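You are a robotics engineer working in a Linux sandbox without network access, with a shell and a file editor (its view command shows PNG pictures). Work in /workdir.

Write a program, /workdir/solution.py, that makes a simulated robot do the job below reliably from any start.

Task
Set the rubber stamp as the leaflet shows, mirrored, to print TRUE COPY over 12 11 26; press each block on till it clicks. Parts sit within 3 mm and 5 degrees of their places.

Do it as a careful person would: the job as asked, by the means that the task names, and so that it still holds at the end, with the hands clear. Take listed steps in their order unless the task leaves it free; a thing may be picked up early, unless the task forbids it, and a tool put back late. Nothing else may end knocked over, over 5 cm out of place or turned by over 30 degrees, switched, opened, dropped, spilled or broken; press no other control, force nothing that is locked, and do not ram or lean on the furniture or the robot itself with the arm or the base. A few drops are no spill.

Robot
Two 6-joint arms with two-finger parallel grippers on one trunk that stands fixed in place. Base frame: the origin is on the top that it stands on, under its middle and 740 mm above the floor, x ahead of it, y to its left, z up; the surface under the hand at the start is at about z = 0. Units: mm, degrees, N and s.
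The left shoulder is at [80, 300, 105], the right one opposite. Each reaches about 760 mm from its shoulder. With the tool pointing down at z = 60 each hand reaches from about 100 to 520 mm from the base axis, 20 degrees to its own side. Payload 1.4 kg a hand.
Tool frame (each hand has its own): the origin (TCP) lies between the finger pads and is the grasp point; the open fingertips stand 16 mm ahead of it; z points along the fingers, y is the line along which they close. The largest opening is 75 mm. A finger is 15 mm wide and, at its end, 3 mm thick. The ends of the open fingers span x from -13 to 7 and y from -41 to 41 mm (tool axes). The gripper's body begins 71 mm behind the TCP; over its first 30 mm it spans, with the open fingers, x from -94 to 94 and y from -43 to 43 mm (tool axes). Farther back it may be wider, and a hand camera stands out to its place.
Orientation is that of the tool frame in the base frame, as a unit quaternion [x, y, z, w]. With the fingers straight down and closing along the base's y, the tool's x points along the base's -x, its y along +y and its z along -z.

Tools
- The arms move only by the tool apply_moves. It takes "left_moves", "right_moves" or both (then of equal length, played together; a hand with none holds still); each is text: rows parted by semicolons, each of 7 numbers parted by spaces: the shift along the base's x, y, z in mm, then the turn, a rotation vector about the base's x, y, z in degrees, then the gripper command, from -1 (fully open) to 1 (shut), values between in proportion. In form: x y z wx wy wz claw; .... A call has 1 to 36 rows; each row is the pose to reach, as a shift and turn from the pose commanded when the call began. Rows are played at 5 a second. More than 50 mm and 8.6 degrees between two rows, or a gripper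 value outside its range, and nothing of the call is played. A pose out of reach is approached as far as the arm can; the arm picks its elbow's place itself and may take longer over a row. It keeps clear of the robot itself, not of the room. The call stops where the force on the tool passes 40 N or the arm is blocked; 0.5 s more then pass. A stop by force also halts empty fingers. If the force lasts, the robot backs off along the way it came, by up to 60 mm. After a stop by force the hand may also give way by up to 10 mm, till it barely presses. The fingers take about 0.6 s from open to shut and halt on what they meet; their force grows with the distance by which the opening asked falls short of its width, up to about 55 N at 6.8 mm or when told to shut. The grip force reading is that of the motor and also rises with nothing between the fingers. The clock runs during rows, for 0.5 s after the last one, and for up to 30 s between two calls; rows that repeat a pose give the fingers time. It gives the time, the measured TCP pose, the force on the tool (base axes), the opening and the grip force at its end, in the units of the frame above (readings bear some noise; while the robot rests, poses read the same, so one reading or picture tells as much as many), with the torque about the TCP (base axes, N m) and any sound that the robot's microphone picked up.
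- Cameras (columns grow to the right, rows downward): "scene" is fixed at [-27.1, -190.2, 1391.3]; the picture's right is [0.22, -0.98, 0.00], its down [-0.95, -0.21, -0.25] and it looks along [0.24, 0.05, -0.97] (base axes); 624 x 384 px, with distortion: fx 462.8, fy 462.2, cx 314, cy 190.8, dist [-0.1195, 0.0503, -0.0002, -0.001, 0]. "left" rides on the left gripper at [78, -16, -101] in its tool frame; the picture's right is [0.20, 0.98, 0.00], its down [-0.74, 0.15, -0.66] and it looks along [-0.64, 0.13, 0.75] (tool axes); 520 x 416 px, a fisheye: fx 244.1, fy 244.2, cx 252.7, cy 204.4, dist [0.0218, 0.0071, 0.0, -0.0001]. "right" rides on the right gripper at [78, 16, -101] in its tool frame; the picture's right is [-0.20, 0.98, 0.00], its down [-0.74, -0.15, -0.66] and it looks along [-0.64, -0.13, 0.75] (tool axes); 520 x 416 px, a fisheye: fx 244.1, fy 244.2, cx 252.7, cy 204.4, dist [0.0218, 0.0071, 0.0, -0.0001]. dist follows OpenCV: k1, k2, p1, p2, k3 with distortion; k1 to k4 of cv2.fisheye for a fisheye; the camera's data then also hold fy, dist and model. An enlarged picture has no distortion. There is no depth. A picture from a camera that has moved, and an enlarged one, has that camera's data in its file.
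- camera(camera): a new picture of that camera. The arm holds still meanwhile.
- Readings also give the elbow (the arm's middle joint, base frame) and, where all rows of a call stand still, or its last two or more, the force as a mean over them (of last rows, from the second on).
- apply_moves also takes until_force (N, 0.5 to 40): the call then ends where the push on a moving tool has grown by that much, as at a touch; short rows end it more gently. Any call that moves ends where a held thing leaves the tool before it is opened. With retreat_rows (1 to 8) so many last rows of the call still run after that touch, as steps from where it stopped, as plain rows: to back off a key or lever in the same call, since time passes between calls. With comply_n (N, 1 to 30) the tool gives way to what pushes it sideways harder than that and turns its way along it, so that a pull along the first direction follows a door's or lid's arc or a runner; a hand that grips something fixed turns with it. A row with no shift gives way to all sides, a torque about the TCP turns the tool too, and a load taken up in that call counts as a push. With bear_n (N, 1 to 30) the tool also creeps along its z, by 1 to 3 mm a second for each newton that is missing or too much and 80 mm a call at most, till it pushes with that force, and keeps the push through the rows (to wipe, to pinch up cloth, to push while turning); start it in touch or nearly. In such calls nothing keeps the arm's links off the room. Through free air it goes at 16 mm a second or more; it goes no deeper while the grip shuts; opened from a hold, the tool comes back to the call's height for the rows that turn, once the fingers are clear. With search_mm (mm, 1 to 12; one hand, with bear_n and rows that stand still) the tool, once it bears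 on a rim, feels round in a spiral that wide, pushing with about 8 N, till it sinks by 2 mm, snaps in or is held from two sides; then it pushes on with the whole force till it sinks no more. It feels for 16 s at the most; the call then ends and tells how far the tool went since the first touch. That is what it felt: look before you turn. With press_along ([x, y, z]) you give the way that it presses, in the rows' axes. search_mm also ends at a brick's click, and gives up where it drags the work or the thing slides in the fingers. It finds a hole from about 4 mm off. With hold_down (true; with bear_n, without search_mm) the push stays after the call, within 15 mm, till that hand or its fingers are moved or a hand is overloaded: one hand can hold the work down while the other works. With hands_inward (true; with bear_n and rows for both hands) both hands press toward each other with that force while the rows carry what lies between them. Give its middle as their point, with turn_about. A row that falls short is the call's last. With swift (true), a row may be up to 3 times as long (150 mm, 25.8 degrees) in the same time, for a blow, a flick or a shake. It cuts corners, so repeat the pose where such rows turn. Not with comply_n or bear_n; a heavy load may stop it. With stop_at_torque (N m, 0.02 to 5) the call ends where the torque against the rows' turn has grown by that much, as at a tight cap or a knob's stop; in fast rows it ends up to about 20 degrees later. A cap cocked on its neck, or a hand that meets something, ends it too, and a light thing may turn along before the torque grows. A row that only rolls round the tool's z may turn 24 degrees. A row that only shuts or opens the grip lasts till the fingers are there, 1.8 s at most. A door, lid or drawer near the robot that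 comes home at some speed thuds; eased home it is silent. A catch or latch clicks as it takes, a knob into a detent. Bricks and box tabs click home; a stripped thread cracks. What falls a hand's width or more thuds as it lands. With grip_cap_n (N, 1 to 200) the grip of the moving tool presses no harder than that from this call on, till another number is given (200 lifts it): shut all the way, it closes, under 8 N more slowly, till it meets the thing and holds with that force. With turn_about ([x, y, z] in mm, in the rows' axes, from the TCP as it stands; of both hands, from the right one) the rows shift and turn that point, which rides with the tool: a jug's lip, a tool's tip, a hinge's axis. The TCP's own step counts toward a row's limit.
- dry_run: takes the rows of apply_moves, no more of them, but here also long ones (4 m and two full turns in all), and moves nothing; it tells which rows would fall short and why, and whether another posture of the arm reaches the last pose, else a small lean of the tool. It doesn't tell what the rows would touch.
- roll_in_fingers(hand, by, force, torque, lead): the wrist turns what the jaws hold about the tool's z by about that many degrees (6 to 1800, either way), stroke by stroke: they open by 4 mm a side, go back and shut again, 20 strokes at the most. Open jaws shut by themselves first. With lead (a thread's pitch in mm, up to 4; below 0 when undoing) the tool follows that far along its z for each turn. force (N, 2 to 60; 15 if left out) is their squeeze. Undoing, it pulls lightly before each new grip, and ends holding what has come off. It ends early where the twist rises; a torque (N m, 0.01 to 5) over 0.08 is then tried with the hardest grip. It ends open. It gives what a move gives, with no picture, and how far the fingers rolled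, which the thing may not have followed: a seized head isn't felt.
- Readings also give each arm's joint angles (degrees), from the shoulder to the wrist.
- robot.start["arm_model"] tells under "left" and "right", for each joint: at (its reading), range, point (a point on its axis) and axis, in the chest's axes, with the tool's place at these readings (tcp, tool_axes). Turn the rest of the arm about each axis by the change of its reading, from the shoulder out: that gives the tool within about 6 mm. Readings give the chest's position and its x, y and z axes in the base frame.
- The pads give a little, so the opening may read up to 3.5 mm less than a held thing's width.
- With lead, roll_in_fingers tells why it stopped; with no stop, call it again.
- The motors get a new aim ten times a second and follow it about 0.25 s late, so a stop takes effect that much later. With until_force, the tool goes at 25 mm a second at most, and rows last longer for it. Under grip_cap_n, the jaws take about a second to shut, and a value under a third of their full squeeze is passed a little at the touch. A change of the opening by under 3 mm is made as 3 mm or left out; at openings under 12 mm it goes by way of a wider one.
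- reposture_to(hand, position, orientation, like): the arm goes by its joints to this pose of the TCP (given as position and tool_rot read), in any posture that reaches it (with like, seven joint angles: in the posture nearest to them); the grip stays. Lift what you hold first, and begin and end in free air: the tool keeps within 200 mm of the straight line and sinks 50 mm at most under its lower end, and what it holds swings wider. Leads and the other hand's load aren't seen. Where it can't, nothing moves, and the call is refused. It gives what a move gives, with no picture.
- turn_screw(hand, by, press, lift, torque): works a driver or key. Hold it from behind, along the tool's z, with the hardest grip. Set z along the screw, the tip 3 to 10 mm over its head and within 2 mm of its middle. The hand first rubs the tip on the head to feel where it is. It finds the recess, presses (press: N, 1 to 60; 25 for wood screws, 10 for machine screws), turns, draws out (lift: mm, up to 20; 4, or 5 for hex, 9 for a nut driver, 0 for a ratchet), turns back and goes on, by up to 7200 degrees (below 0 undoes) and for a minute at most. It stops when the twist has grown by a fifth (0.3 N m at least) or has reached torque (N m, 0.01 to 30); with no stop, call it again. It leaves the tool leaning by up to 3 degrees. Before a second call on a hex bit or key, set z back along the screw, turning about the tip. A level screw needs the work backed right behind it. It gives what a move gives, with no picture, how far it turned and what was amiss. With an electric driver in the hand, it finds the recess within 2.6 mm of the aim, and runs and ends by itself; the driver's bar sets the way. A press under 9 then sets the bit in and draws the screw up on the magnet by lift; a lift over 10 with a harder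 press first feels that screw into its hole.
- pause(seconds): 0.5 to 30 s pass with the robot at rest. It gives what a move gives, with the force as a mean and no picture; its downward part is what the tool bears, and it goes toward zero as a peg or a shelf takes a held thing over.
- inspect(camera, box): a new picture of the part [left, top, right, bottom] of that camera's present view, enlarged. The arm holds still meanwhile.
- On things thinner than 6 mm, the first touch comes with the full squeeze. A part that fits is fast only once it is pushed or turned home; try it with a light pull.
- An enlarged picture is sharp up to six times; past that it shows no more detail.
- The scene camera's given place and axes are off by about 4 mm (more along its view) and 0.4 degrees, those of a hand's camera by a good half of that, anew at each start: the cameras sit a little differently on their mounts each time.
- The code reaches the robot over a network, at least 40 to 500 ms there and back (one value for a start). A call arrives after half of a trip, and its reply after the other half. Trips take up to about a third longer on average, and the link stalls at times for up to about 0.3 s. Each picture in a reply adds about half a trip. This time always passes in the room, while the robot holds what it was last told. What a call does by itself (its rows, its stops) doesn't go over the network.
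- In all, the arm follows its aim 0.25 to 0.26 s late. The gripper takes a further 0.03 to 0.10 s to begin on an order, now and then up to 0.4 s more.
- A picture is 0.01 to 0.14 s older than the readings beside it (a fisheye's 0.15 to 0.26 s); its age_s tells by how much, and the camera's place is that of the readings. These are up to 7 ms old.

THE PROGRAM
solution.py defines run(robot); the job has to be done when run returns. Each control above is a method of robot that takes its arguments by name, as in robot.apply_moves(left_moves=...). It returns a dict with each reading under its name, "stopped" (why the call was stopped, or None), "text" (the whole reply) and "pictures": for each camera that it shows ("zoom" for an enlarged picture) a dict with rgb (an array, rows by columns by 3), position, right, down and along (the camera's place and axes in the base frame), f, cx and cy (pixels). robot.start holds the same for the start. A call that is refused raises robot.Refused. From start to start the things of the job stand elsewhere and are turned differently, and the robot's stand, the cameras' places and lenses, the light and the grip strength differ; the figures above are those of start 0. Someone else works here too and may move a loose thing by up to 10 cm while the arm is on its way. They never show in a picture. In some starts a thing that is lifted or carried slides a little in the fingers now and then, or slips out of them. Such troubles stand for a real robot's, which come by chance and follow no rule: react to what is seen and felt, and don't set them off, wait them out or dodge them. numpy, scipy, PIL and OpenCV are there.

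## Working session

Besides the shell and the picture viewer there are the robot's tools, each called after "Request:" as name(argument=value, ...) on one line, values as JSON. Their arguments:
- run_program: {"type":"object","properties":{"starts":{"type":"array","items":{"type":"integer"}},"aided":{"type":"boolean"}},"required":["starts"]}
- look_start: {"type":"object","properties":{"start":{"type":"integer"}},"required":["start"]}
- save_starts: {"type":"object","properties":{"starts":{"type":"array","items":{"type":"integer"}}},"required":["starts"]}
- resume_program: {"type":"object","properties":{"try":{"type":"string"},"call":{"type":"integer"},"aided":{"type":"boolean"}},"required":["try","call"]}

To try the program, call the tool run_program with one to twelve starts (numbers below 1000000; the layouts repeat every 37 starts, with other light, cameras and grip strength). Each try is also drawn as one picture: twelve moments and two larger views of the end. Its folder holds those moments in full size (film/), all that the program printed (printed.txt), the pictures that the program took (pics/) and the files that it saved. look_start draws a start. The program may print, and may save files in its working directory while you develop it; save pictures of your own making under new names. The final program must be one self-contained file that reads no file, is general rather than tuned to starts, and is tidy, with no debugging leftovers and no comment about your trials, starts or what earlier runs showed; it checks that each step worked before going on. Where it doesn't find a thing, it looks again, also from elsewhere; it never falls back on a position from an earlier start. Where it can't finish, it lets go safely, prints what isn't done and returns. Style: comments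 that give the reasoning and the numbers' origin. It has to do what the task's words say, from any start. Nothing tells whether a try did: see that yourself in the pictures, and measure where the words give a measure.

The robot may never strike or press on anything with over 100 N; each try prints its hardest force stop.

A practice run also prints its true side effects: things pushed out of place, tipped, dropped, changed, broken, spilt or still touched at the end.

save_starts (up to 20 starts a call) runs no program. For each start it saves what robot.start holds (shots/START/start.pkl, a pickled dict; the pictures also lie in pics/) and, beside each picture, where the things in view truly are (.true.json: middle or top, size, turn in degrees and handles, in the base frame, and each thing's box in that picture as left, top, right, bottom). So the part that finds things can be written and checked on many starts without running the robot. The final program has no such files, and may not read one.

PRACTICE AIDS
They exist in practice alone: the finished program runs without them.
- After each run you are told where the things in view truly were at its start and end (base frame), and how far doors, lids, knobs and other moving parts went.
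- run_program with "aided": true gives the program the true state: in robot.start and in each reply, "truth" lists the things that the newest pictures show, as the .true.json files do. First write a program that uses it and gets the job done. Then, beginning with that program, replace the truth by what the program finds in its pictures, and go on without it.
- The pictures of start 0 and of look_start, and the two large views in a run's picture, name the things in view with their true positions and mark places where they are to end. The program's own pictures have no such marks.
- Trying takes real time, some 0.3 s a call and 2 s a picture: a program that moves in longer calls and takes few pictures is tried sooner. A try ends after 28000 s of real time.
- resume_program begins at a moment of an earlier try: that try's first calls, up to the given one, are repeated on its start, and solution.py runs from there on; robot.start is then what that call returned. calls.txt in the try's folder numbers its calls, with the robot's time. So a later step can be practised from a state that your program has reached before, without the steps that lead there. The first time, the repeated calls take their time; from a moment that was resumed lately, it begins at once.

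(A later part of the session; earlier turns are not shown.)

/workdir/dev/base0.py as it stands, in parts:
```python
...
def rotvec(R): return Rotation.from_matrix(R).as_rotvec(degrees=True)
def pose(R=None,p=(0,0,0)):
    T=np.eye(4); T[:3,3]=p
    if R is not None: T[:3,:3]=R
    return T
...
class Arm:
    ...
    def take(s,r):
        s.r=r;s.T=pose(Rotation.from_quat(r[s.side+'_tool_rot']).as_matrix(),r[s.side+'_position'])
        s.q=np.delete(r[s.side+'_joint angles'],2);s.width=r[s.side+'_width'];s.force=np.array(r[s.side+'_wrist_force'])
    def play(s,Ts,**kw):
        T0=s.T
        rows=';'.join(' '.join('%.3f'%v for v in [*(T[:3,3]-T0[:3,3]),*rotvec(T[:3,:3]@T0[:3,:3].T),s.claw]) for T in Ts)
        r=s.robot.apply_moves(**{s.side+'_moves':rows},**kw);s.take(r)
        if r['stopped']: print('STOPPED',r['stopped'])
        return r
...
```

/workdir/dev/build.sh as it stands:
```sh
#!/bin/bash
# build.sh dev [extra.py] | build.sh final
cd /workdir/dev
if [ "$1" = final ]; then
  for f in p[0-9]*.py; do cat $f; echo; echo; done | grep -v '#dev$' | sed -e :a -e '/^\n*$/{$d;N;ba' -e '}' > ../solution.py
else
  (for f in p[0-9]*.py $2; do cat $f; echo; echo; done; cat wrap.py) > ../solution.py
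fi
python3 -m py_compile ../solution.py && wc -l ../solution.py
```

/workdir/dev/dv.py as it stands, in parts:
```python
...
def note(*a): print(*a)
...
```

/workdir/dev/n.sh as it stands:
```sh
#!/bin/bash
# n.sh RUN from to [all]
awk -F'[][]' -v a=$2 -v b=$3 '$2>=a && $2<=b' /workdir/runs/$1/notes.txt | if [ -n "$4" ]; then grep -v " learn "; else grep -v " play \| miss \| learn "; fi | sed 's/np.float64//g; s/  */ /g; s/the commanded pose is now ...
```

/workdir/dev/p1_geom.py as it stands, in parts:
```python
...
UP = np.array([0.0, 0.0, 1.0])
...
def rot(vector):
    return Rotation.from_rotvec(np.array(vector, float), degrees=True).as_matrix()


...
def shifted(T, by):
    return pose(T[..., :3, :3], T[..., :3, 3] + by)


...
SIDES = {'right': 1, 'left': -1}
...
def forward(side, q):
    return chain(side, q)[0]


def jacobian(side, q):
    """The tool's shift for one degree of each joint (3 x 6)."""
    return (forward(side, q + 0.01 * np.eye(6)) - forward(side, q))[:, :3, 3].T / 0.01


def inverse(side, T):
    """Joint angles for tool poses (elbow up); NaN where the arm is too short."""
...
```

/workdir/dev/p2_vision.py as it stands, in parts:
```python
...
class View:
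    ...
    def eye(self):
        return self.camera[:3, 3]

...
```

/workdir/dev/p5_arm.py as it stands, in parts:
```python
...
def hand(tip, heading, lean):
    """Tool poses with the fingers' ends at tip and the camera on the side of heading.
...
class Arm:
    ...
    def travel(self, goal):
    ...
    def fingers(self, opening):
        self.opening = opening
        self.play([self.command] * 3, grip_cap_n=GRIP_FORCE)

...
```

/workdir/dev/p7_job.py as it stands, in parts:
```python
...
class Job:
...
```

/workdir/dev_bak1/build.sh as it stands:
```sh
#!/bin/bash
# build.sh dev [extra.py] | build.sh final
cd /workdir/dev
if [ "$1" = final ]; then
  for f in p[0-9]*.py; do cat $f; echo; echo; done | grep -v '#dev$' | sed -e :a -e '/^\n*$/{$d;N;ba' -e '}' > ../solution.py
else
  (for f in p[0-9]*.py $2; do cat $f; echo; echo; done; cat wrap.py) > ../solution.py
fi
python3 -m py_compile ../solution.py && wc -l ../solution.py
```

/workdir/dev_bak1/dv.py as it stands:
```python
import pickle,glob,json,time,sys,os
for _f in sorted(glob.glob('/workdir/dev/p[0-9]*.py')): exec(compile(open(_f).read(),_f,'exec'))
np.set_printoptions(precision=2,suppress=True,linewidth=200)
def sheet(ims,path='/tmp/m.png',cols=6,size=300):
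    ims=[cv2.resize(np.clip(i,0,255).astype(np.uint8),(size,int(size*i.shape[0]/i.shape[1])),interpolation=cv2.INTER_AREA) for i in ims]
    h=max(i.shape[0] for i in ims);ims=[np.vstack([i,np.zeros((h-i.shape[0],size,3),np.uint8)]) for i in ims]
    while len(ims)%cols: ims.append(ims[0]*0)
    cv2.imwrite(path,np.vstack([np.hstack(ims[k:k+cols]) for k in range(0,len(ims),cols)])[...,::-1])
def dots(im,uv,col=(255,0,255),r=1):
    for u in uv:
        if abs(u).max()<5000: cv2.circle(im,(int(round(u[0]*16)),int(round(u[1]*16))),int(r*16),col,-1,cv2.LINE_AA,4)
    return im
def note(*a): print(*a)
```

```bash
cd /workdir/dev; cat > /tmp/a.py <<'EOF'
exec(open('dv.py').read())
import re
def J6(side,q):
    T=forward(side,q); P=forward(side,q+0.01*np.eye(6))
    return np.r_[(P-T)[:,:3,3].T/1000, np.radians(rotvec(P[:,:3,:3]@T[:3,:3].T)).T]/np.radians(0.01)
for run in ('013_start0','013_start3','015_start0','015_start3','015_start9','015_start22','015_start1'):
    s,log=pickle.load(open(f'/workdir/runs/{run}/log.pkl','rb'))
    for side in SIDES:
        cmd=forward(side,np.delete(s[side+'_joint angles'],2)); L=[];TT=[]
        for n,kw,r in log:
            if n=='reposture_to' or r.get('stopped') or 'bear_n' in kw or 'out of reach' in r['text']: break
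            if n!='apply_moves' or side+'_moves' not in kw: continue
            row=np.array(kw[side+'_moves'].split(';')[-1].split(),float); cmd=pose(rot(row[3:6])@cmd[:3,:3],cmd[:3,3]+row[:3])
            q=np.delete(r[side+'_joint angles'],2)
            if q[2]<40: continue
            L.append(inverse(side,cmd)-q); TT.append(-J6(side,q).T@np.r_[r[side+'_wrist_force'],r[side+'_ft_torque']])
        if len(L)<20: continue
        L=np.array(L);TT=np.array(TT)
        print(run,side,len(L),'kp Nm/rad',np.array([np.polyfit(np.radians(L[:,j]),TT[:,j],1)[0] for j in range(6)]).round(1),'corr',np.array([np.corrcoef(L[:,j],TT[:,j])[0,1] for j in range(6)]))
s,log=pickle.load(open('/workdir/runs/015_start0/log.pkl','rb'))
for k in (234,248,254,256,257):
    r=log[k][2]; print(k+1,r['time'],{a:b for a,b in r.items() if a not in('text','pictures','time') and not a.startswith(('left','chest'))})
    print(-J6('right',np.delete(r['right_joint angles'],2)).T@np.r_[r['right_wrist_force'],r['right_ft_torque']])
EOF
python3 - < /tmp/a.py
```

```text
013_start0 right 100 kp Nm/rad [-2.7  3.9 31.1  2.6 -3.   1. ] corr [-0.06  0.2   0.66  0.08 -0.18  0.1 ]
013_start3 right 100 kp Nm/rad [ 0.8  4.9 29.4 -2.2 -0.8  2.2] corr [ 0.02  0.22  0.66 -0.1  -0.05  0.26]
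015_start0 right 112 kp Nm/rad [12.3 11.5 39.5 -3.7  1.8  1.6] corr [ 0.23  0.32  0.65 -0.1   0.1   0.14]
015_start0 left 44 kp Nm/rad [16.5  6.1 36.  -0.2 -0.1  2.8] corr [ 0.29  0.21  0.66 -0.01 -0.    0.27]
015_start3 right 42 kp Nm/rad [12.9 10.4 24.6 -0.6 -1.7  2.8] corr [ 0.36  0.32  0.58 -0.03 -0.09  0.54]
015_start9 right 117 kp Nm/rad [19.2 14.7 29.7  1.6  1.3  1.8] corr [0.43 0.48 0.59 0.06 0.09 0.22]
015_start22 right 123 kp Nm/rad [ 5.2 11.5 31.5 -5.9  3.   1.9] corr [ 0.15  0.36  0.73 -0.28  0.22  0.24]
015_start22 left 62 kp Nm/rad [14.  16.8 33.8 -7.3  1.8  4.5] corr [ 0.2   0.31  0.54 -0.18  0.12  0.37]
015_start1 right 55 kp Nm/rad [ 7.7 10.2 43.3 -7.  -1.   4.7] corr [ 0.2   0.3   0.84 -0.28 -0.08  0.48]
235 490.4 {'stopped': None, 'right_position': [339.1, -100.9, 107.1], 'right_tool_rot': [0.756, -0.638, -0.094, -0.112], 'right_wrist_force': [-1.3, -1.3, 23.8], 'right_mean force': [-1.19, -0.44, 19.62], 'right_ft_torque': [-0.22, 0.38, 0.0], 'right_width': 17.3, 'right_finger_force': 31.3, 'right_joint angles': [35.3, 10.5, 0.0, 96.3, 63.3, 76.3, -63.2], 'right_elbow': [116.0, -261.0, 365.0], "right joints allow a turn about the tool's z of": [190.0, -50.0], 'heard': 'snap'}
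[ 0.1   7.24  5.63 -0.34  0.02 -0.13]
249 514.6 {'stopped': None, 'right_position': [338.4, -78.4, 133.9], 'right_tool_rot': [0.652, 0.757, 0.03, -0.007], 'right_wrist_force': [0.1, 0.8, 6.7], 'right_ft_torque': [-0.16, 0.09, -0.05], 'right_width': 17.0, 'right_finger_force': 30.8, 'right_joint angles': [31.1, 11.2, 0.0, 90.9, 74.9, 88.1, 112.6], 'right_elbow': [120.8, -263.0, 364.1], "right joints allow a turn about the tool's z of": [0.0, -240.0], 'stops so far': '1, the hardest at 60 N'}
[-0.15  2.06  1.84  0.16  0.32 -0.07]
255 538.0 {'stopped': None, 'right_position': [336.3, -74.8, 117.2], 'right_tool_rot': [0.653, 0.757, 0.036, -0.017], 'right_wrist_force': [-2.5, -3.7, 9.1], 'right_mean force': [-0.74, -1.54, 9.09], 'right_ft_torque': [-0.17, 0.02, 0.02], 'right_width': 17.0, 'right_finger_force': 31.0, 'right_joint angles': [31.1, 10.9, 0.0, 95.3, 70.5, 86.8, 112.8], 'right_elbow': [120.3, -263.9, 364.0], "right joints allow a turn about the tool's z of": [0.0, -240.0], 'the right tool went since the first touch': [0.2, 0.1, 0.0], 'stops so far': '1, the hardest at 60 N'}
[ 0.44  2.97  1.47 -0.78  0.02  0.14]
257 540.0 {'stopped': None, 'right_position': [335.6, -75.0, 114.2], 'right_tool_rot': [0.651, 0.757, 0.047, -0.013], 'right_wrist_force': [-2.0, -4.9, 23.8], 'right_mean force': [-1.18, -3.98, 19.98], 'right_ft_torque': [-0.42, 0.11, -0.09], 'right_width': 17.0, 'right_finger_force': 31.8, 'right_joint angles': [31.2, 9.7, 0.0, 97.6, 68.1, 86.8, 112.8], 'right_elbow': [115.3, -267.0, 365.1], "right joints allow a turn about the tool's z of": [0.0, -240.0], 'heard': 'snap', 'stops so far': '1, the hardest at 60 N'}
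[ 0.99  7.63  5.47 -0.46  0.37 -0.02]
258 541.5 {'stopped': None, 'right_position': [338.2, -72.2, 103.0], 'right_tool_rot': [0.65, 0.758, 0.045, -0.015], 'right_wrist_force': [0.2, -3.6, 17.7], 'right_mean force': [-0.36, -3.86, 18.28], 'right_ft_torque': [-0.25, 0.38, 0.07], 'right_width': 35.0, 'right_finger_force': 0.0, 'right_joint angles': [31.3, 10.9, 0.0, 98.7, 66.0, 86.7, 112.7], 'right_elbow': [119.8, -264.0, 364.1], "right joints allow a turn about the tool's z of": [0.0, -240.0], 'stops so far': '1, the hardest at 60 N'}
[ 0.98  5.49  4.16 -0.23  0.36  0.02]
```

```bash
cd /workdir/dev; cat > exp_k.py <<'EOF'
def run(robot):
    job=Job(robot); rng=np.random.default_rng(1); out=[]
    arm=job.arms[0]; K=np.array([80,80,80,12,12,12.])
    for x,y,h,l in ((400,-330,0,0),(280,-290,70,0),(430,-300,-80,25)):
        T=hand(np.array([x,y,25.]),h,l)
        arm.travel(arm.inverse(T)); arm.fingers(0)
        arm.play([shifted(arm.command,-d*UP) for d in (10,20,30,40,50)],until_force=6)
        note('touch',arm.T[:3,3],arm.force)
        for F in [(0,0,-3),(0,0,-8),(0,0,-14),(0,0,-20),(4,0,-20),(-4,0,-20),(0,4,-20),(0,-4,-20),(0,0,-26),(0,0,-14),(0,0,-3)]:
            dq=np.degrees(np.degrees(jacobian(arm.side,arm.q).T@F)/1000/K)
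            l0=arm.lead
            r=robot.apply_moves(right_moves='; '.join(' '.join(f'{v:.3f}' for v in [*(T-arm.command)[:3,3],*rotvec(T[:3,:3]@arm.command[:3,:3].T),1]) for T in forward(arm.side,[arm.q+(l0+dq)/2,arm.q+dq,arm.q+dq,arm.q+dq])))
            arm.command=forward(arm.side,arm.q+dq); arm.take(r)
            note('F',F,r['right_mean force'],r['right_ft_torque'],arm.T[:3,3],arm.lead,r['stopped'])
            if r['stopped']: arm.command=forward(arm.side,arm.q)
            else: out.append((arm.q,arm.lead,r['right_mean force'],r['right_ft_torque']))
        arm.play([shifted(forward(arm.side,arm.q),d*UP) for d in (0,10,30)])
    pickle.dump(out,open('k.pkl','wb'))
EOF
./build.sh dev exp_k.py
```

```text
1968 ../solution.py
```

Request:
run_program(starts=[0,37])

```text
start 0: the program ran to its end; ended at 11 s after 3 calls; force stops 0; side effects: none; picture: runs/016_start0/film.png
truly, at the start (base frame, mm): letter t block middle [208.0, -40.0, 7.0], turned 112.0 degrees; letter r block middle [172.0, -115.0, 7.0], turned 178.0 degrees; letter u block middle [95.0, 25.0, 7.0], turned -85.0 degrees; letter e block middle [322.0, -429.0, 7.0], turned -53.0 degrees; letter c block middle [452.0, 74.0, 7.0], turned 176.0 degrees; letter o block middle [400.0, 30.0, 7.0], turned -119.0 degrees; letter p block middle [420.0, -42.0, 7.0], turned -179.0 degrees; letter y block middle [351.0, -199.0, 7.0], turned -111.0 degrees; figure one block middle [215.0, -364.0, 7.0], turned 7.0 degrees; figure two block middle [278.0, 139.0, 7.0], turned -166.0 degrees; figure one block middle [154.0, -238.0, 7.0], turned 32.0 degrees; figure one block middle [496.0, -113.0, 7.0], turned 75.0 degrees; figure two block middle [325.0, 125.0, 7.0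], turned -55.0 degrees; figure six block middle [297.0, 207.0, 7.0], turned -173.0 degrees; stamp mount middle [314.0, -49.0, 51.0], turned -81.0 degrees; leaflet middle [640.0, -40.0, 133.0], turned -87.0 degrees
truly, at the end (base frame, mm): letter t block middle [208.0, -40.0, 7.0], turned 112.0 degrees; letter r block middle [172.0, -115.0, 7.0], turned 178.0 degrees; letter u block middle [95.0, 25.0, 7.0], turned -85.0 degrees; letter e block middle [322.0, -429.0, 7.0], turned -53.0 degrees; letter c block middle [452.0, 74.0, 7.0], turned 176.0 degrees; letter o block middle [400.0, 30.0, 7.0], turned -119.0 degrees; letter p block middle [420.0, -42.0, 7.0], turned -179.0 degrees; letter y block middle [351.0, -199.0, 7.0], turned -111.0 degrees; figure two block middle [278.0, 139.0, 7.0], turned -166.0 degrees; figure one block middle [154.0, -238.0, 7.0], turned 32.0 degrees; figure one block middle [496.0, -113.0, 7.0], turned 75.0 degrees; figure two block middle [325.0, 125.0, 7.0], turned -55.0 degrees; figure six block middle [297.0, 207.0, 7.0], turned -173.0 degrees; stamp mount middle [314.0, -49.0, 51.0], turned -81.0 degrees; leaflet middle [640.0, -40.0, 133.0], turned -87.0 degrees
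Traceback (most recent call last):
  File "solution.py", line 1964, in run
    try: _run(Recorder(robot))
         ~~~~^^^^^^^^^^^^^^^^^
  File "solution.py", line 1920, in run
    arm.travel(arm.inverse(T)); arm.fingers(0)
    ~~~~~~~~~~^^^^^^^^^^^^^^^^
  File "solution.py", line 1188, in travel
    self.follow(*way)
    ~~~~~~~~~~~^^^^^^
  File "solution.py", line 1119, in follow
    raise Trouble(f'the {self.side} arm fell short of its aim')
<run_path>.Trouble: the right arm fell short of its aim

calls 3 real s 17 cpu 1

start 37: the program ran to its end; ended at 12 s after 3 calls; force stops 0; side effects: none; picture: runs/016_start37/film.png
truly, at the start (base frame, mm): letter t block middle [208.0, -40.0, 7.0], turned 112.0 degrees; letter r block middle [172.0, -115.0, 7.0], turned 178.0 degrees; letter u block middle [95.0, 25.0, 7.0], turned -85.0 degrees; letter e block middle [322.0, -429.0, 7.0], turned -53.0 degrees; letter c block middle [452.0, 74.0, 7.0], turned 176.0 degrees; letter o block middle [400.0, 30.0, 7.0], turned -119.0 degrees; letter p block middle [420.0, -42.0, 7.0], turned -179.0 degrees; letter y block middle [351.0, -199.0, 7.0], turned -111.0 degrees; figure one block middle [215.0, -364.0, 7.0], turned 7.0 degrees; figure two block middle [278.0, 139.0, 7.0], turned -166.0 degrees; figure one block middle [154.0, -238.0, 7.0], turned 32.0 degrees; figure one block middle [496.0, -113.0, 7.0], turned 75.0 degrees; figure two block middle [325.0, 125.0, 7.0], turned -55.0 degrees; figure six block middle [297.0, 207.0, 7.0], turned -173.0 degrees; stamp mount middle [314.0, -49.0, 51.0], turned -81.0 degrees; leaflet middle [640.0, -40.0, 133.0], turned -87.0 degrees
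truly, at the end (base frame, mm): letter t block middle [208.0, -40.0, 7.0], turned 112.0 degrees; letter r block middle [172.0, -115.0, 7.0], turned 178.0 degrees; letter u block middle [95.0, 25.0, 7.0], turned -85.0 degrees; letter e block middle [322.0, -429.0, 7.0], turned -53.0 degrees; letter c block middle [452.0, 74.0, 7.0], turned 176.0 degrees; letter o block middle [400.0, 30.0, 7.0], turned -119.0 degrees; letter p block middle [420.0, -42.0, 7.0], turned -179.0 degrees; letter y block middle [351.0, -199.0, 7.0], turned -111.0 degrees; figure one block middle [215.0, -364.0, 7.0], turned 7.0 degrees; figure two block middle [278.0, 139.0, 7.0], turned -166.0 degrees; figure one block middle [154.0, -238.0, 7.0], turned 32.0 degrees; figure one block middle [496.0, -113.0, 7.0], turned 75.0 degrees; figure two block middle [325.0, 125.0, 7.0], turned -55.0 degrees; figure six block middle [297.0, 207.0, 7.0], turned -173.0 degrees; stamp mount middle [314.0, -49.0, 51.0], turned -81.0 degrees; leaflet middle [640.0, -40.0, 133.0], turned -87.0 degrees
Traceback (most recent call last):
  File "solution.py", line 1964, in run
    try: _run(Recorder(robot))
         ~~~~^^^^^^^^^^^^^^^^^
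  File "solution.py", line 1920, in run
    arm.travel(arm.inverse(T)); arm.fingers(0)
    ~~~~~~~~~~^^^^^^^^^^^^^^^^
  File "solution.py", line 1188, in travel
    self.follow(*way)
    ~~~~~~~~~~~^^^^^^
  File "solution.py", line 1119, in follow
    raise Trouble(f'the {self.side} arm fell short of its aim')
<run_path>.Trouble: the right arm fell short of its aim

calls 3 real s 13 cpu 1
```

```bash
cd /workdir/dev; ./n.sh 016_start0 0 100 | head -40; cat > /tmp/a.py <<'EOF'
exec(open('dv.py').read())
def J6(side,q):
    T=forward(side,q); P=forward(side,q+0.01*np.eye(6))
    return np.r_[(P-T)[:,:3,3].T/1000, np.radians(rotvec(P[:,:3,:3]@T[:3,:3].T)).T]/np.radians(0.01)
for run in ('016_start0','016_start37'):
    o=pickle.load(open(f'/workdir/runs/{run}/k.pkl','rb'))
    L=np.array([x[1] for x in o]); TT=np.array([-J6('right',x[0]).T@np.r_[x[2],x[3]] for x in o])
    print(run,len(L),'kp Nm/rad',np.array([np.polyfit(np.radians(L[:,j]),TT[:,j],1)[0] for j in range(6)]).round(1),'corr',np.array([np.corrcoef(L[:,j],TT[:,j])[0,1] for j in range(6)]))
EOF
python3 - < /tmp/a.py
```

```text
[3] Traceback (most recent call last):Traceback (most recent call last):
  File "<stdin>", line 6, in <module>
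FileNotFoundError: [Errno 2] No such file or directory: '/workdir/runs/016_start0/k.pkl'
```

```bash
cd /workdir/dev; ls; wc -l p*.py; cat build.sh; cat p1_geom.py
```

```text
base0.py
build.sh
cal.py
dbg.py
dv.py
exp.py
exp_dry.py
exp_fr.py
exp_k.py
fr.py
grid.py
kall.sh
kin.py
n.sh
obs.py
p1_geom.py
p2_vision.py
p3_find.py
p4_room.py
p5_arm.py
p6_plan.py
p7_job.py
pnp.py
replay.py
wrap.py
  177 p1_geom.py
  282 p2_vision.py
  265 p3_find.py
  123 p4_room.py
  403 p5_arm.py
  211 p6_plan.py
  439 p7_job.py
   32 pnp.py
 1932 total
#!/bin/bash
# build.sh dev [extra.py] | build.sh final
cd /workdir/dev
if [ "$1" = final ]; then
  for f in p[0-9]*.py; do cat $f; echo; echo; done | grep -v '#dev$' | sed -e :a -e '/^\n*$/{$d;N;ba' -e '}' > ../solution.py
else
  (for f in p[0-9]*.py $2; do cat $f; echo; echo; done; cat wrap.py) > ../solution.py
fi
python3 -m py_compile ../solution.py && wc -l ../solution.py
"""Sets the rubber stamp: TRUE COPY over 12 11 26, mirrored, in the leaflet's order.

The 14 type blocks lie on their sides. Each is gripped with the hand leaning one way and put down
with the hand leaning the other way, which stands it up. Its glyph is read from above, and when its
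turn has come it is gripped again, steered over its stud by the hand camera, and pressed till it
clicks. The arms' readings are several mm and degrees off, so the studs also serve to calibrate them.

Units: mm, degrees, N. Poses are 4 x 4 matrices in the base frame unless a comment says otherwise.
"""
import itertools
import math

import cv2
import numpy as np
from scipy.optimize import least_squares
from scipy.spatial.transform import Rotation

# ------------------------------------------------------------------------------------------------
# Poses
# ------------------------------------------------------------------------------------------------

UP = np.array([0.0, 0.0, 1.0])
DOWN = np.diag([-1.0, 1.0, -1.0])       # the tool's axes with the fingers straight down


def rot(vector):
    return Rotation.from_rotvec(np.array(vector, float), degrees=True).as_matrix()


def rotvec(R):
    return Rotation.from_matrix(R).as_rotvec(degrees=True)


def spin(axis, angle):
    """Rotation matrices about the x, y or z axis (0, 1, 2) for an array of angles."""
    a = np.radians(angle)
    i, j = (axis + 1) % 3, (axis + 2) % 3
    R = np.zeros(np.shape(a) + (3, 3))
    R[..., axis, axis] = 1
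    R[..., i, i] = R[..., j, j] = np.cos(a)
    R[..., j, i] = np.sin(a)
    R[..., i, j] = -np.sin(a)
    return R


def pose(R=np.eye(3), p=(0, 0, 0)):
    p = np.asarray(p, float)
    T = np.zeros(np.broadcast_shapes(R.shape[:-2], p.shape[:-1]) + (4, 4))
    T[..., :3, :3], T[..., :3, 3], T[..., 3, 3] = R, p, 1
    return T


def flat(x, y, yaw, z=0.0):
    """The pose of a level thing."""
    return pose(spin(2, yaw), np.stack(np.broadcast_arrays(x, y, z), -1))


def yaw_of(T):
    return math.degrees(math.atan2(T[1, 0], T[0, 0]))


def inv(T):
    R = np.swapaxes(T[..., :3, :3], -1, -2)
    return pose(R, -(R @ T[..., :3, 3:])[..., 0])


def place(T, points):
    """Points (n x 3) carried by one pose or by an array of poses."""
    points = np.asarray(points, float)
    if points.ndim == 1:
        return T[..., :3, :3] @ points + T[..., :3, 3]
    return points @ np.swapaxes(T[..., :3, :3], -1, -2) + T[..., None, :3, 3]


def shifted(T, by):
    return pose(T[..., :3, :3], T[..., :3, 3] + by)


def twist(T):
    """Shift and turn of a pose as six numbers; nudge() is the reverse."""
    return np.concatenate([T[..., :3, 3], rotvec(T[..., :3, :3])], -1)


def nudge(d):
    return pose(rot(d[3:]), d[:3])


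def apart(A, B):
    """Distance and angle between two poses."""
    return norm(A[:3, 3] - B[:3, 3]), norm(rotvec(A[:3, :3].T @ B[:3, :3]))


def norm(v):
    return np.linalg.norm(v, axis=-1)


def unit(v):
    return v / np.maximum(norm(v), 1e-9)[..., None]


def grid(*axes):
    return np.stack(np.meshgrid(*axes, indexing='ij'), -1).reshape(-1, len(axes)).astype(float)


# ------------------------------------------------------------------------------------------------
# Kinematics. The lengths and ranges are those of robot.start['arm_model'], written for the right
# arm in closed form; the left arm is its mirror image.
# ------------------------------------------------------------------------------------------------

SIDES = {'right': 1, 'left': -1}
ARM_ROOT = np.array([60.0, -300.0, 105.0])
SHOULDER_OUT, UPPER_ARM, FOREARM, WRIST_DROP, ELBOW_ZERO = 20.0, 264.0, 252.2, 74.0, 103.77
WRIST_TO_TCP = np.array([44.0, 0.0, 166.3])
JOINT_MIN = np.array([-148.0, -88, 16, -88, 2, -118])      # the elbow is straight at 14
JOINT_MAX = np.array([173.0, 118, 175, 88, 178, 118])


def mirror(side, T):
    m = np.array([1, SIDES[side], 1, 1.0])
    return T * m[:, None] * m


def chain(side, q):
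    """The tool's pose, and the places of shoulder, elbow, joint 4, wrist and the wrist's motor."""
    q = np.asarray(q, float)
    A = spin(2, q[..., 0])
    shoulder = ARM_ROOT + A[..., 0] * SHOULDER_OUT
    elbow = shoulder + (A @ spin(1, q[..., 1]))[..., 2] * UPPER_ARM
    fourth = elbow + (A @ spin(1, q[..., 1] + q[..., 2] - ELBOW_ZERO))[..., 0] * FOREARM
    B = A @ spin(1, q[..., 1] + q[..., 2] + q[..., 3] - 180)
    wrist = fourth - B[..., 2] * WRIST_DROP
    R = B @ spin(0, 90 - q[..., 4]) @ DOWN @ spin(2, q[..., 5])
    joints = np.stack([shoulder, elbow, fourth, wrist, wrist + 45 * B[..., 0]], -2)
    return mirror(side, pose(R, wrist + R @ WRIST_TO_TCP)), joints * [1, SIDES[side], 1]


def forward(side, q):
    return chain(side, q)[0]


def jacobian(side, q):
    """The tool's shift for one degree of each joint (3 x 6)."""
    return (forward(side, q + 0.01 * np.eye(6)) - forward(side, q))[:, :3, 3].T / 0.01


def inverse(side, T):
    """Joint angles for tool poses (elbow up); NaN where the arm is too short."""
    T = mirror(side, T)
    R = T[..., :3, :3]
    w = T[..., :3, 3] - R @ WRIST_TO_TCP - ARM_ROOT
    q1 = np.degrees(np.arctan2(w[..., 1], w[..., 0]))
    R = spin(2, -q1) @ R
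    q5 = 90 - np.degrees(np.arcsin(np.clip(R[..., 1, 2], -1, 1)))
    pitch = np.arctan2(-R[..., 0, 2], -R[..., 2, 2])
    out = norm(w[..., :2]) - SHOULDER_OUT + WRIST_DROP * np.sin(pitch)
    up = w[..., 2] + WRIST_DROP * np.cos(pitch)
    d = np.hypot(out, up)
    d = np.where((d < UPPER_ARM + FOREARM) & (d > 50), d, np.nan)
    q2 = np.degrees(np.arctan2(out, up) - np.arccos((UPPER_ARM ** 2 + d * d - FOREARM ** 2) / (2 * UPPER_ARM * d)))
    q3 = 90 + ELBOW_ZERO - np.degrees(np.arccos((UPPER_ARM ** 2 + FOREARM ** 2 - d * d) / (2 * UPPER_ARM * FOREARM)))
    roll = DOWN @ spin(0, q5 - 90) @ spin(1, -np.degrees(pitch)) @ R
    q6 = np.degrees(np.arctan2(roll[..., 1, 0], roll[..., 0, 0]))
    return np.stack([q1, q2, q3, np.degrees(pitch) + 180 - q2 - q3, q5, q6], -1)


def joint_room(q):
    """Degrees left to the nearest joint end; far below zero where there is no solution."""
    return np.nan_to_num(np.minimum(q - JOINT_MIN, JOINT_MAX - q), nan=-99.0).min(-1)


def levers(q):
    """For each joint, the level reach of the weight that it bears, in units of 300 mm."""
    q2, q3, q4, q5 = np.moveaxis(np.radians(q[..., 1:5]), -1, 0)
    forearm = FOREARM * np.cos(q2 + q3 - math.radians(ELBOW_ZERO))
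    wrist = (WRIST_DROP + 70 * np.sin(q5)) * np.sin(q2 + q3 + q4)
    return np.stack([0 * q2, UPPER_ARM * np.sin(q2) + (2 * forearm + wrist) / 3, forearm + wrist / 2, wrist,
                     70 * np.cos(q5), 0 * q2], -1) / 300
```

```bash
cd /workdir/dev; cat p5_arm.py
```

```text
# ------------------------------------------------------------------------------------------------
# Calibration
# ------------------------------------------------------------------------------------------------

class Trouble(Exception):
    """A step did not work out; the message says which."""


class Calibration:
    """A Kalman filter for what separates the readings from the truth.

    For each arm: six joint offsets, the sag of joints 2 to 5 for 300 mm of lever, the shift and turn
    of the camera on its mount, and the shift and tilt of the arm's foot. Last come the mount's x, y
    and yaw, which tie the arms together.
    """
    # Usual values and spreads, from fitting this model to pictures of things in known places.
    USUAL = [0] * 6 + [0.4, 0.3, 0.9, 0.3] + [0] * 9 + [0, -0.85]
    SPREAD = [0.6, 0.7, 0.7, 2.5, 2.5, 2.5] + [0.5] * 4 + [2.2, 2.2, 3.5, 0.3, 0.3, 0.3] + [1, 1, 1.5, 0.4, 0.4]
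    FIRST = {'right': 0, 'left': len(USUAL)}

    def __init__(self):
        self.x = np.array(2 * self.USUAL + [0, 0, 0.0])
        self.P = np.diag(np.square(2 * self.SPREAD + [40, 40, 10.0]))

    def guess_mount(self, T):
        self.x[-3:] = T[0, 3], T[1, 3], yaw_of(T)
        self.P[-3:] = self.P[:, -3:] = 0
        self.P[-3:, -3:] = np.diag(np.square([40, 40, 10.0]))

    def loosen_mount(self):
        """The mount has a millimetre of play in its cradle."""
        self.P[-3:, -3:] += np.diag(np.square([0.4, 0.4, 0.2]))

    def mount(self):
        return flat(*self.x[-3:], PLATE_Z)

    def camera_error(self, side):
        return nudge(self.x[self.FIRST[side]:][10:16])

    def joint_error(self, side, q):
        """True less read joint angles."""
        x = self.x[self.FIRST[side]:]
        return x[:6] + np.r_[0, x[6:10], 0] * levers(q)

    def foot(self, side, home):
        """The error of the arm's foot. The readings are zeroed so that the hand's place is true at home."""
        x = self.x[self.FIRST[side]:]
        tilt = rot([x[19], x[20], 0])
        read, true = forward(side, [home, home + self.joint_error(side, home)])[:, :3, 3]
        return pose(tilt, read - tilt @ true + x[16:19])

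    def learn(self, side, miss, covariance):
        """Changes the estimate so that miss() comes near zero. An unlikely measurement is left out."""
        first = self.FIRST[side]
        self.P[first:first + 6, first:first + 6] += np.eye(6) * 0.03 ** 2   # lets it follow the posture
        before = self.x.copy()
        for _ in range(3):
            r = miss()
            J = np.zeros((len(r), len(self.x)))
            for k in [*range(first, first + len(self.USUAL)), -3, -2, -1]:
                self.x[k] += 0.01
                J[:, k] = (miss() - r) / 0.01
                self.x[k] -= 0.01
            weight = np.linalg.inv(J @ self.P @ J.T + covariance)
            surprise = r + J @ (before - self.x)
            self.x = before - self.P @ J.T @ weight @ surprise
        note('   learn', side, surprise, round(surprise @ weight @ surprise, 1)) #dev
        if surprise @ weight @ surprise > 25 + 2 * len(r):
            self.x = before
            return False
        self.P = self.P - self.P @ J.T @ weight @ J @ self.P
        self.P = (self.P + self.P.T) / 2
        return True


# ------------------------------------------------------------------------------------------------
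# One arm with its camera. Joint angles are as the robot reads them; poses are true ones unless named read.
# ------------------------------------------------------------------------------------------------

WIDE_OPEN = 75.0
OPEN = 35.0         # leaves 8 mm on each side of a block, and keeps the fingers off the other row
REST = np.array([0, -30, 95, 80, 90, 0.0])      # drawn back over its own foot, the hand 270 mm up
GRIP_FORCE = 35.0
# Degrees by which friction holds a joint behind its command, and how that grows with 300 mm of lever.
DRAG = np.array([0.28, 0.33, 0.5, 0.42, 0.45, 0.42])
DRAG_BY_LOAD = np.array([0, 0.45, 0, 0, 0, 0])


def hand(tip, heading, lean):
    """Tool poses with the fingers' ends at tip and the camera on the side of heading.

    A positive lean lowers the camera, a negative one the far end of the fingers' rail.
    """
    R = spin(2, heading) @ spin(1, lean) @ np.diag([1.0, -1.0, -1.0])
    return pose(R, tip - R @ TIP)


class Arm:
    def __init__(self, robot, side, calibration, room):
        self.robot, self.side, self.calibration, self.room = robot, side, calibration, room
        self.other = None
        self.opening = OPEN             # as ordered
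        self.load = None                # the block in the fingers
        self.held = None                # its pose in the camera's frame
        self.origin = None              # the tool's pose where it was taken
        self.clicks = 0
        self.in_step = True             # self.command is known to be the robot's own
        self.lens = robot.start['pictures'][side]
        self.take(robot.start)
        self.home = self.q
        self.command = forward(side, self.q)
        self.drag = DRAG.copy()
        self.given_eye = inv(self.read) @ camera_pose(self.lens)

    def take(self, reply):
        side = self.side
        self.read = pose(Rotation.from_quat(reply[side + '_tool_rot']).as_matrix(), reply[side + '_position'])
        # The angles come rounded to 0.1 degrees, worth 0.7 mm at the hand; its position refines them.
        q = np.delete(reply[side + '_joint angles'], 2)
        J = jacobian(side, q)
        self.q = q + J.T @ np.linalg.solve(J @ J.T + 4 * np.eye(3), (self.read - forward(side, q))[:3, 3])
        self.width = reply[side + '_width']
        self.force = np.array(reply[side + '_wrist_force'])

    @property
    def T(self):
        return self.forward(self.q)

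    @property
    def eye(self):
        return self.given_eye @ self.calibration.camera_error(self.side)

    @property
    def grip(self):
        """The tool's pose in the frame of the held block."""
        return inv(self.eye @ self.held)

    @property
    def carried(self):
        """The held block's pose."""
        return self.T @ self.eye @ self.held

    @property
    def root(self):
        return ARM_ROOT * [1, SIDES[self.side], 1]

    def error(self, q):
        return self.calibration.joint_error(self.side, q)

    def forward(self, q):
        return self.calibration.foot(self.side, self.home) @ forward(self.side, q + self.error(q))

    def inverse(self, T):
        true = inverse(self.side, inv(self.calibration.foot(self.side, self.home)) @ T)
        return true - self.error(true - self.error(true))

    def joint_room(self, q):
        return np.minimum(joint_room(q), joint_room(q + self.error(q)))

    def balls(self, q, width=OPEN):
        """Centres and radii: first the limbs, then the hand."""
        T, joints = chain(self.side, q + self.error(q))
        shares = np.maximum(1 - np.abs(LIMBS[:, :1] - np.arange(5)), 0)
        own = hand_balls(self.side, width)
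        centres = np.concatenate([shares @ joints, place(T, own[:, :3])], -2)
        return place(self.calibration.foot(self.side, self.home), centres), np.r_[LIMBS[:, 1], own[:, 3]]

    def clearance(self, q, without=None, loaded=False):
        """The least distance of arm, hand and load from everything else, for rows of joint angles.

        The other arm counts as at rest, for that is where it goes before this one moves.
        """
        centres, radii = self.balls(q)
        if loaded:
            centres = np.concatenate([centres, place(self.forward(q), TIP + 2 * UP)[:, None]], 1)
            radii = np.r_[radii, 12.0]
        # The first two balls sit on the arm's own foot; from the tenth on they can fold against it.
        # The robot's own guard wants up to 35 mm more to the other arm than these balls do, and 8 to itself.
        d = np.minimum(self.room.distance(centres[:, 2:], without, 75),
                       ball_distance(centres[:, 2:], *self.other.balls(REST)) - 35)
        own = (norm(centres[:, 9:, None] - centres[:, None, :4]) - radii[:4]).min(-1) - 8
        return np.minimum((d - radii[2:]).min(1), (own - radii[9:]).min(1))

    # Moving

    @property
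    def lead(self):
        """By how much each joint's command is ahead of its reading."""
        return np.nan_to_num(inverse(self.side, self.command) - self.q, nan=9.0)

    def play(self, commands, **options):
        """One call through these commands, which are poses as the robot reads them."""
        claw = 1 - 2 * self.opening / WIDE_OPEN
        rows = [[*(T - self.command)[:3, 3], *rotvec(T[:3, :3] @ self.command[:3, :3].T), claw] for T in commands]
        text = '; '.join(' '.join(f'{value:.3f}' for value in row) for row in rows)
        try:
            reply = self.robot.apply_moves(**{self.side + '_moves': text}, **options)
        except self.robot.Refused as refusal:
            raise Trouble(f'a move of the {self.side} arm was refused: {refusal}')
        self.take(reply)
        self.command = commands[-1]
        self.clicks += any(sound in str(reply.get('heard')) for sound in ('snap', 'click'))
        note('   play', self.side, len(rows), options, 'lead', self.lead, 'F', self.force, 'w', self.width, reply['stopped'] or '') #dev
        # After a stop, or where it cannot follow, the robot goes on from where the hand is.
        short = 'out of reach' in reply['text']
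        if short: note('   SHORT', [v for k, v in reply.items() if 'out of reach' in k]) #dev
        if reply['stopped'] or short or np.abs(self.lead).max() > 5:
            self.command = forward(self.side, self.q)
            self.in_step &= 'now the measured one' in reply['text']
        return reply

    def fall_in_step(self):
        """Rows count from the robot's last command. If that is in doubt, this sets it anew (in free air)."""
        if not self.in_step:
            self.in_step = True
            T = forward(self.side, self.q)
            try:
                self.take(self.robot.reposture_to(
                    hand=self.side, position=T[:3, 3].tolist(), like=np.insert(self.q, 2, 0).tolist(),
                    orientation=Rotation.from_matrix(T[:3, :3]).as_quat().tolist()))
                self.command = T
                note('   in step', self.lead) #dev
            except self.robot.Refused:
                note('   in step refused') #dev
                self.in_step = False

    def friction(self, q):
        return self.drag + DRAG_BY_LOAD * np.abs(levers(q))

    def go_through(self, rows, **options):
        """Plays rows of joint angles. Each joint's command runs ahead by what its friction will keep back."""
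        lead, before, run, commands = self.lead, self.q, np.zeros(6), []
        for q in rows:
            move = q - before
            needed = np.sign(move) * self.friction(q)
            # Too small a lead is made up at once. A larger one has shown itself needed, and only fades.
            short = (needed - lead) * move > 0
            lead = lead + (needed - lead) * np.where(short, ramp(np.abs(move), 0.02, 0.12), ramp(np.abs(move), 0, 5))
            run = np.where(run * move > 0, run, 0) + move
            commands.append(np.clip(q + lead, JOINT_MIN, JOINT_MAX))
            before = q
        # The last row is given twice, so that the arm is at rest before any picture is exposed.
        reply = self.play(forward(self.side, commands + commands[-1:]), **options)
        note('     miss', self.q - rows[-1], (self.T - self.forward(rows[-1]))[:3, 3]) #dev
        if not reply['stopped'] and np.abs(self.q - rows[-1]).max() < 1.5:
            self.drag += 0.15 * np.where(np.abs(run) > 4, self.lead * np.sign(run) - self.friction(self.q), 0)
        return reply

    def follow(self, path, steps):
        """Plays a finely spaced path of joint angles, with rows so many mm apart at each of its points."""
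        poses = forward(self.side, path)
        shifts = norm(np.diff(poses[:, :3, 3], axis=0))
        turns = norm(rotvec(poses[1:, :3, :3] @ np.swapaxes(poses[:-1, :3, :3], 1, 2)))
        # A row may have 50 mm and 8.6 degrees; what is left over here is room for the leads.
        effort = np.maximum.reduce([shifts / steps[1:], turns / 5.5, np.abs(np.diff(path, axis=0)).max(1) / 7])
        done = np.r_[0, np.cumsum(effort + 1e-9)]
        marks = np.linspace(0, done[-1], int(done[-1]) + 2)[1:]
        rows = np.stack([np.interp(marks, done, joint) for joint in path.T], 1)
        for part in np.array_split(rows, len(rows) // 30 + 1):
            stopped = self.go_through(part)['stopped']
            if stopped:
                raise Trouble(f'the {self.side} arm stopped: {stopped}')
            if apart(self.T, self.forward(part[-1]))[0] > 25:
                raise Trouble(f'the {self.side} arm fell short of its aim')

    def slide(self, *goals, step=12.0):
        """Straight lines through the given poses."""
        poses, start = [self.T], self.T
        for goal in goals:
            turn = rotvec(goal[:3, :3] @ start[:3, :3].T)
            shares = np.linspace(0, 1, int(norm(goal[:3, 3] - start[:3, 3]) / 4 + norm(turn)) + 2)[1:, None]
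            poses += list(pose(rot(shares * turn) @ start[:3, :3], start[:3, 3] + shares * (goal - start)[:3, 3]))
            start = goal
        path = self.inverse(np.array(poses))
        if self.joint_room(path[-1]) < -1 or np.isnan(path).any():
            raise Trouble(f'a pose is out of the {self.side} arm\'s reach')
        self.follow(path, np.full(len(path), step))

    def settle(self, goal, within):
        """Friction leaves the fingers 1 to 4 mm off. This makes that up with the least turn of the joints."""
        for attempt in range(3):
            miss = place(goal, TIP) - place(self.T, TIP)
            note('     settle', attempt, round(norm(miss), 1), miss) #dev
            if not within < norm(miss) < 8:         # more than that is not friction's doing
                break
            move = np.linalg.pinv(jacobian(self.side, self.q)) @ miss
            # A joint under its whole lead creeps on when others move, so the first try slackens them all.
            lead = np.maximum(self.lead * np.sign(move) * (attempt > 0), 0.6 * self.friction(self.q))
            lead = np.where(np.abs(move) > 0.04, np.sign(move) * lead, self.lead / 2)
            self.play(forward(self.side, [self.q + move + lead] * 2))
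        return place(goal, TIP) - place(self.T, TIP)

    def escapes(self, q):
        """Ways out from among the things, as lists of joint angles: up, up and outward, or drawn back."""
        T = self.forward(q)
        outward = unit((T[:3, 3] - self.root) * [1, 1, 0])

        def moved(up, out=0):
            angles = self.inverse(shifted(T, up * UP + out * outward))
            # Where the wrist cannot keep the hand's lean, the shoulder swings the whole arm up.
            return angles if self.joint_room(angles) > 4 else q + [0, (out - up) / 6, -out / 4, 0, 0, 0]
        ways = [[moved(up)] for up in (0, 30, 70, 120, 180)]
        ways += [[moved(20), moved(up, out)] for up, out in ((50, 60), (110, 130), (100, -70))]
        return ways + [[moved(up), np.r_[q[0], shoulder, REST[2:5], q[5]]] for up, shoulder in ((40, -30), (120, -10))]

    def route(self, start, goal, loaded):
        """A clear way between joint angles, as short as may be, and how long its rows may be; or None."""
        ways = [np.array([start, *a, *b[::-1], goal]) for a in self.escapes(start) for b in self.escapes(goal)]
        best, widest = None, -99
        for corners in sorted(ways, key=lambda way: norm(np.diff(way, axis=0) * [5, 5, 4, 2, 2, 1]).sum()):
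            if self.joint_room(corners).min() < min(3, self.joint_room(corners[[0, -1]]).min() - 0.1):
                continue
            path = np.concatenate([np.linspace(a, b, int(np.abs(b - a).max() / 2) + 2)
                                   for a, b in zip(corners, corners[1:])])
            room = self.clearance(path, loaded=loaded)
            gone = np.r_[0, np.cumsum(norm(np.diff(forward(self.side, path)[:, :3, 3], axis=0)))]
            # 12 mm cover the lag of a moving arm; near its ends the way may be as tight as they are.
            need = np.minimum(12, np.minimum(room[0] + 0.1 * gone, room[-1] + 0.1 * (gone[-1] - gone)) - 2)
            spare = (room - need).min()
            if spare > widest and room.min() > min(room[0], room[-1], 4) - 2:
                steps = np.clip(np.minimum(10 + room, 12 + 0.6 * np.minimum(gone, gone[-1] - gone)), 12, 34)
                best, widest = (path, steps), spare
            if widest >= 0:
                break
        return best

    def travel(self, goal):
        if np.abs(self.other.q - REST).max() > 12 and np.abs(goal - REST).max() > 12:
            self.other.travel(REST)
        way = self.route(self.q, goal, self.load is not None)
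        if way is None:
            raise Trouble(f'there is no clear way for the {self.side} arm')
        self.follow(*way)
        if self.load is None and self.clearance(self.q[None])[0] > 10:
            self.fall_in_step()

    def fingers(self, opening):
        self.opening = opening
        self.play([self.command] * 3, grip_cap_n=GRIP_FORCE)

    # Seeing

    def picture(self, box):
        reply = self.robot.inspect(camera=self.side, box=[int(round(edge)) for edge in box])
        picture = reply['pictures']['zoom']
        view = View(picture, np.eye(4))
        view.in_eye = inv(self.read @ self.given_eye) @ camera_pose(picture)
        view.camera = self.T @ self.eye @ view.in_eye
        self.cover(view, 1 + 2 * math.sqrt(np.diag(self.calibration.P)[Calibration.FIRST[self.side] + 10]))
        return view

    def cover(self, view, grow):
        """Marks the robot in a view of this arm's camera."""
        centres, radii = self.other.balls(self.other.q)
        view.covered = (draw_hand(view, self.side, self.T, self.width, grow)
                        | draw_balls(view, centres[:len(LIMBS)], radii[:len(LIMBS)], 10)
                        | draw_hand(view, self.other.side, self.other.T, self.other.width, 15))

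    def zoom(self, points):
        """An enlarged picture that takes in these points."""
        pixels = lens_pixels(self.lens, place(inv(self.T @ self.eye), points))
        size = np.array(self.lens['rgb'].shape[1::-1])
        half = np.clip(np.ptp(pixels, axis=0).max() / 2 + 4, 44, 160)       # 44: enlarged six times
        middle = np.clip((pixels.min(0) + pixels.max(0)) / 2, half, size - half)
        return self.picture([*(middle - half), *(middle + half)])

    def learn(self, view, fit, miss, rows):
        """Lets a fit correct the calibration and the view; gives the fit's corrected pose."""
        seen = view.in_eye @ inv(view.camera) @ fit.T
        # The model of the joints leaves about 0.8 mm and 0.3 degrees unexplained.
        covariance = fit.covariance + np.diag(np.square([0.8, 0.8, 0.8, 0.3, 0.3, 0.3]))
        agreed = self.calibration.learn(self.side, lambda: miss(self.T @ self.eye @ seen), covariance[np.ix_(rows, rows)])
        view.camera = self.T @ self.eye @ view.in_eye
        self.room.mount = self.calibration.mount()
        return self.T @ self.eye @ seen, agreed

    def learn_mount(self, view, fit):
        return self.learn(view, fit, lambda T: twist(inv(self.calibration.mount()) @ T), range(6))

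    def learn_table(self, view, fit):
        """A block that lies on the table tells the camera's height and lean."""
        up = np.abs(fit.T[2, :3]).argmax()
        i, j = (up + 1) % 3, (up + 2) % 3
        sense = np.sign(fit.T[2, up])

        def miss(T):
            return sense * np.array([T[2, 3] - BLOCK[up], math.degrees(T[2, j]), -math.degrees(T[2, i])])
        return self.learn(view, fit, miss, [up, 3 + i, 3 + j])[0]

    def learn_fingertips(self):
        """The open fingers' ends tell where the camera sits on the hand. Gives how many were found."""
        tips = np.array([(3.9, sense * (self.width / 2 + 1.2), 16.4) for sense in (1, -1)])
        view = self.zoom(place(self.T, (tips[:, None] + 12 * CORNERS).reshape(-1, 3)))
        found = 0
        for tip in tips:
            pixel = find_fingertip(view, place(self.T, tip), place(self.T, tip * [1, 1.04, 0]))
            if pixel is not None:
                def miss():
                    view.camera = self.eye @ view.in_eye
                    return (view.pixels(tip) - pixel) / view.scale(tip)
                found += self.calibration.learn(self.side, miss, np.eye(2) * 0.4 ** 2)
                view.camera = self.T @ self.eye @ view.in_eye
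        return found
```

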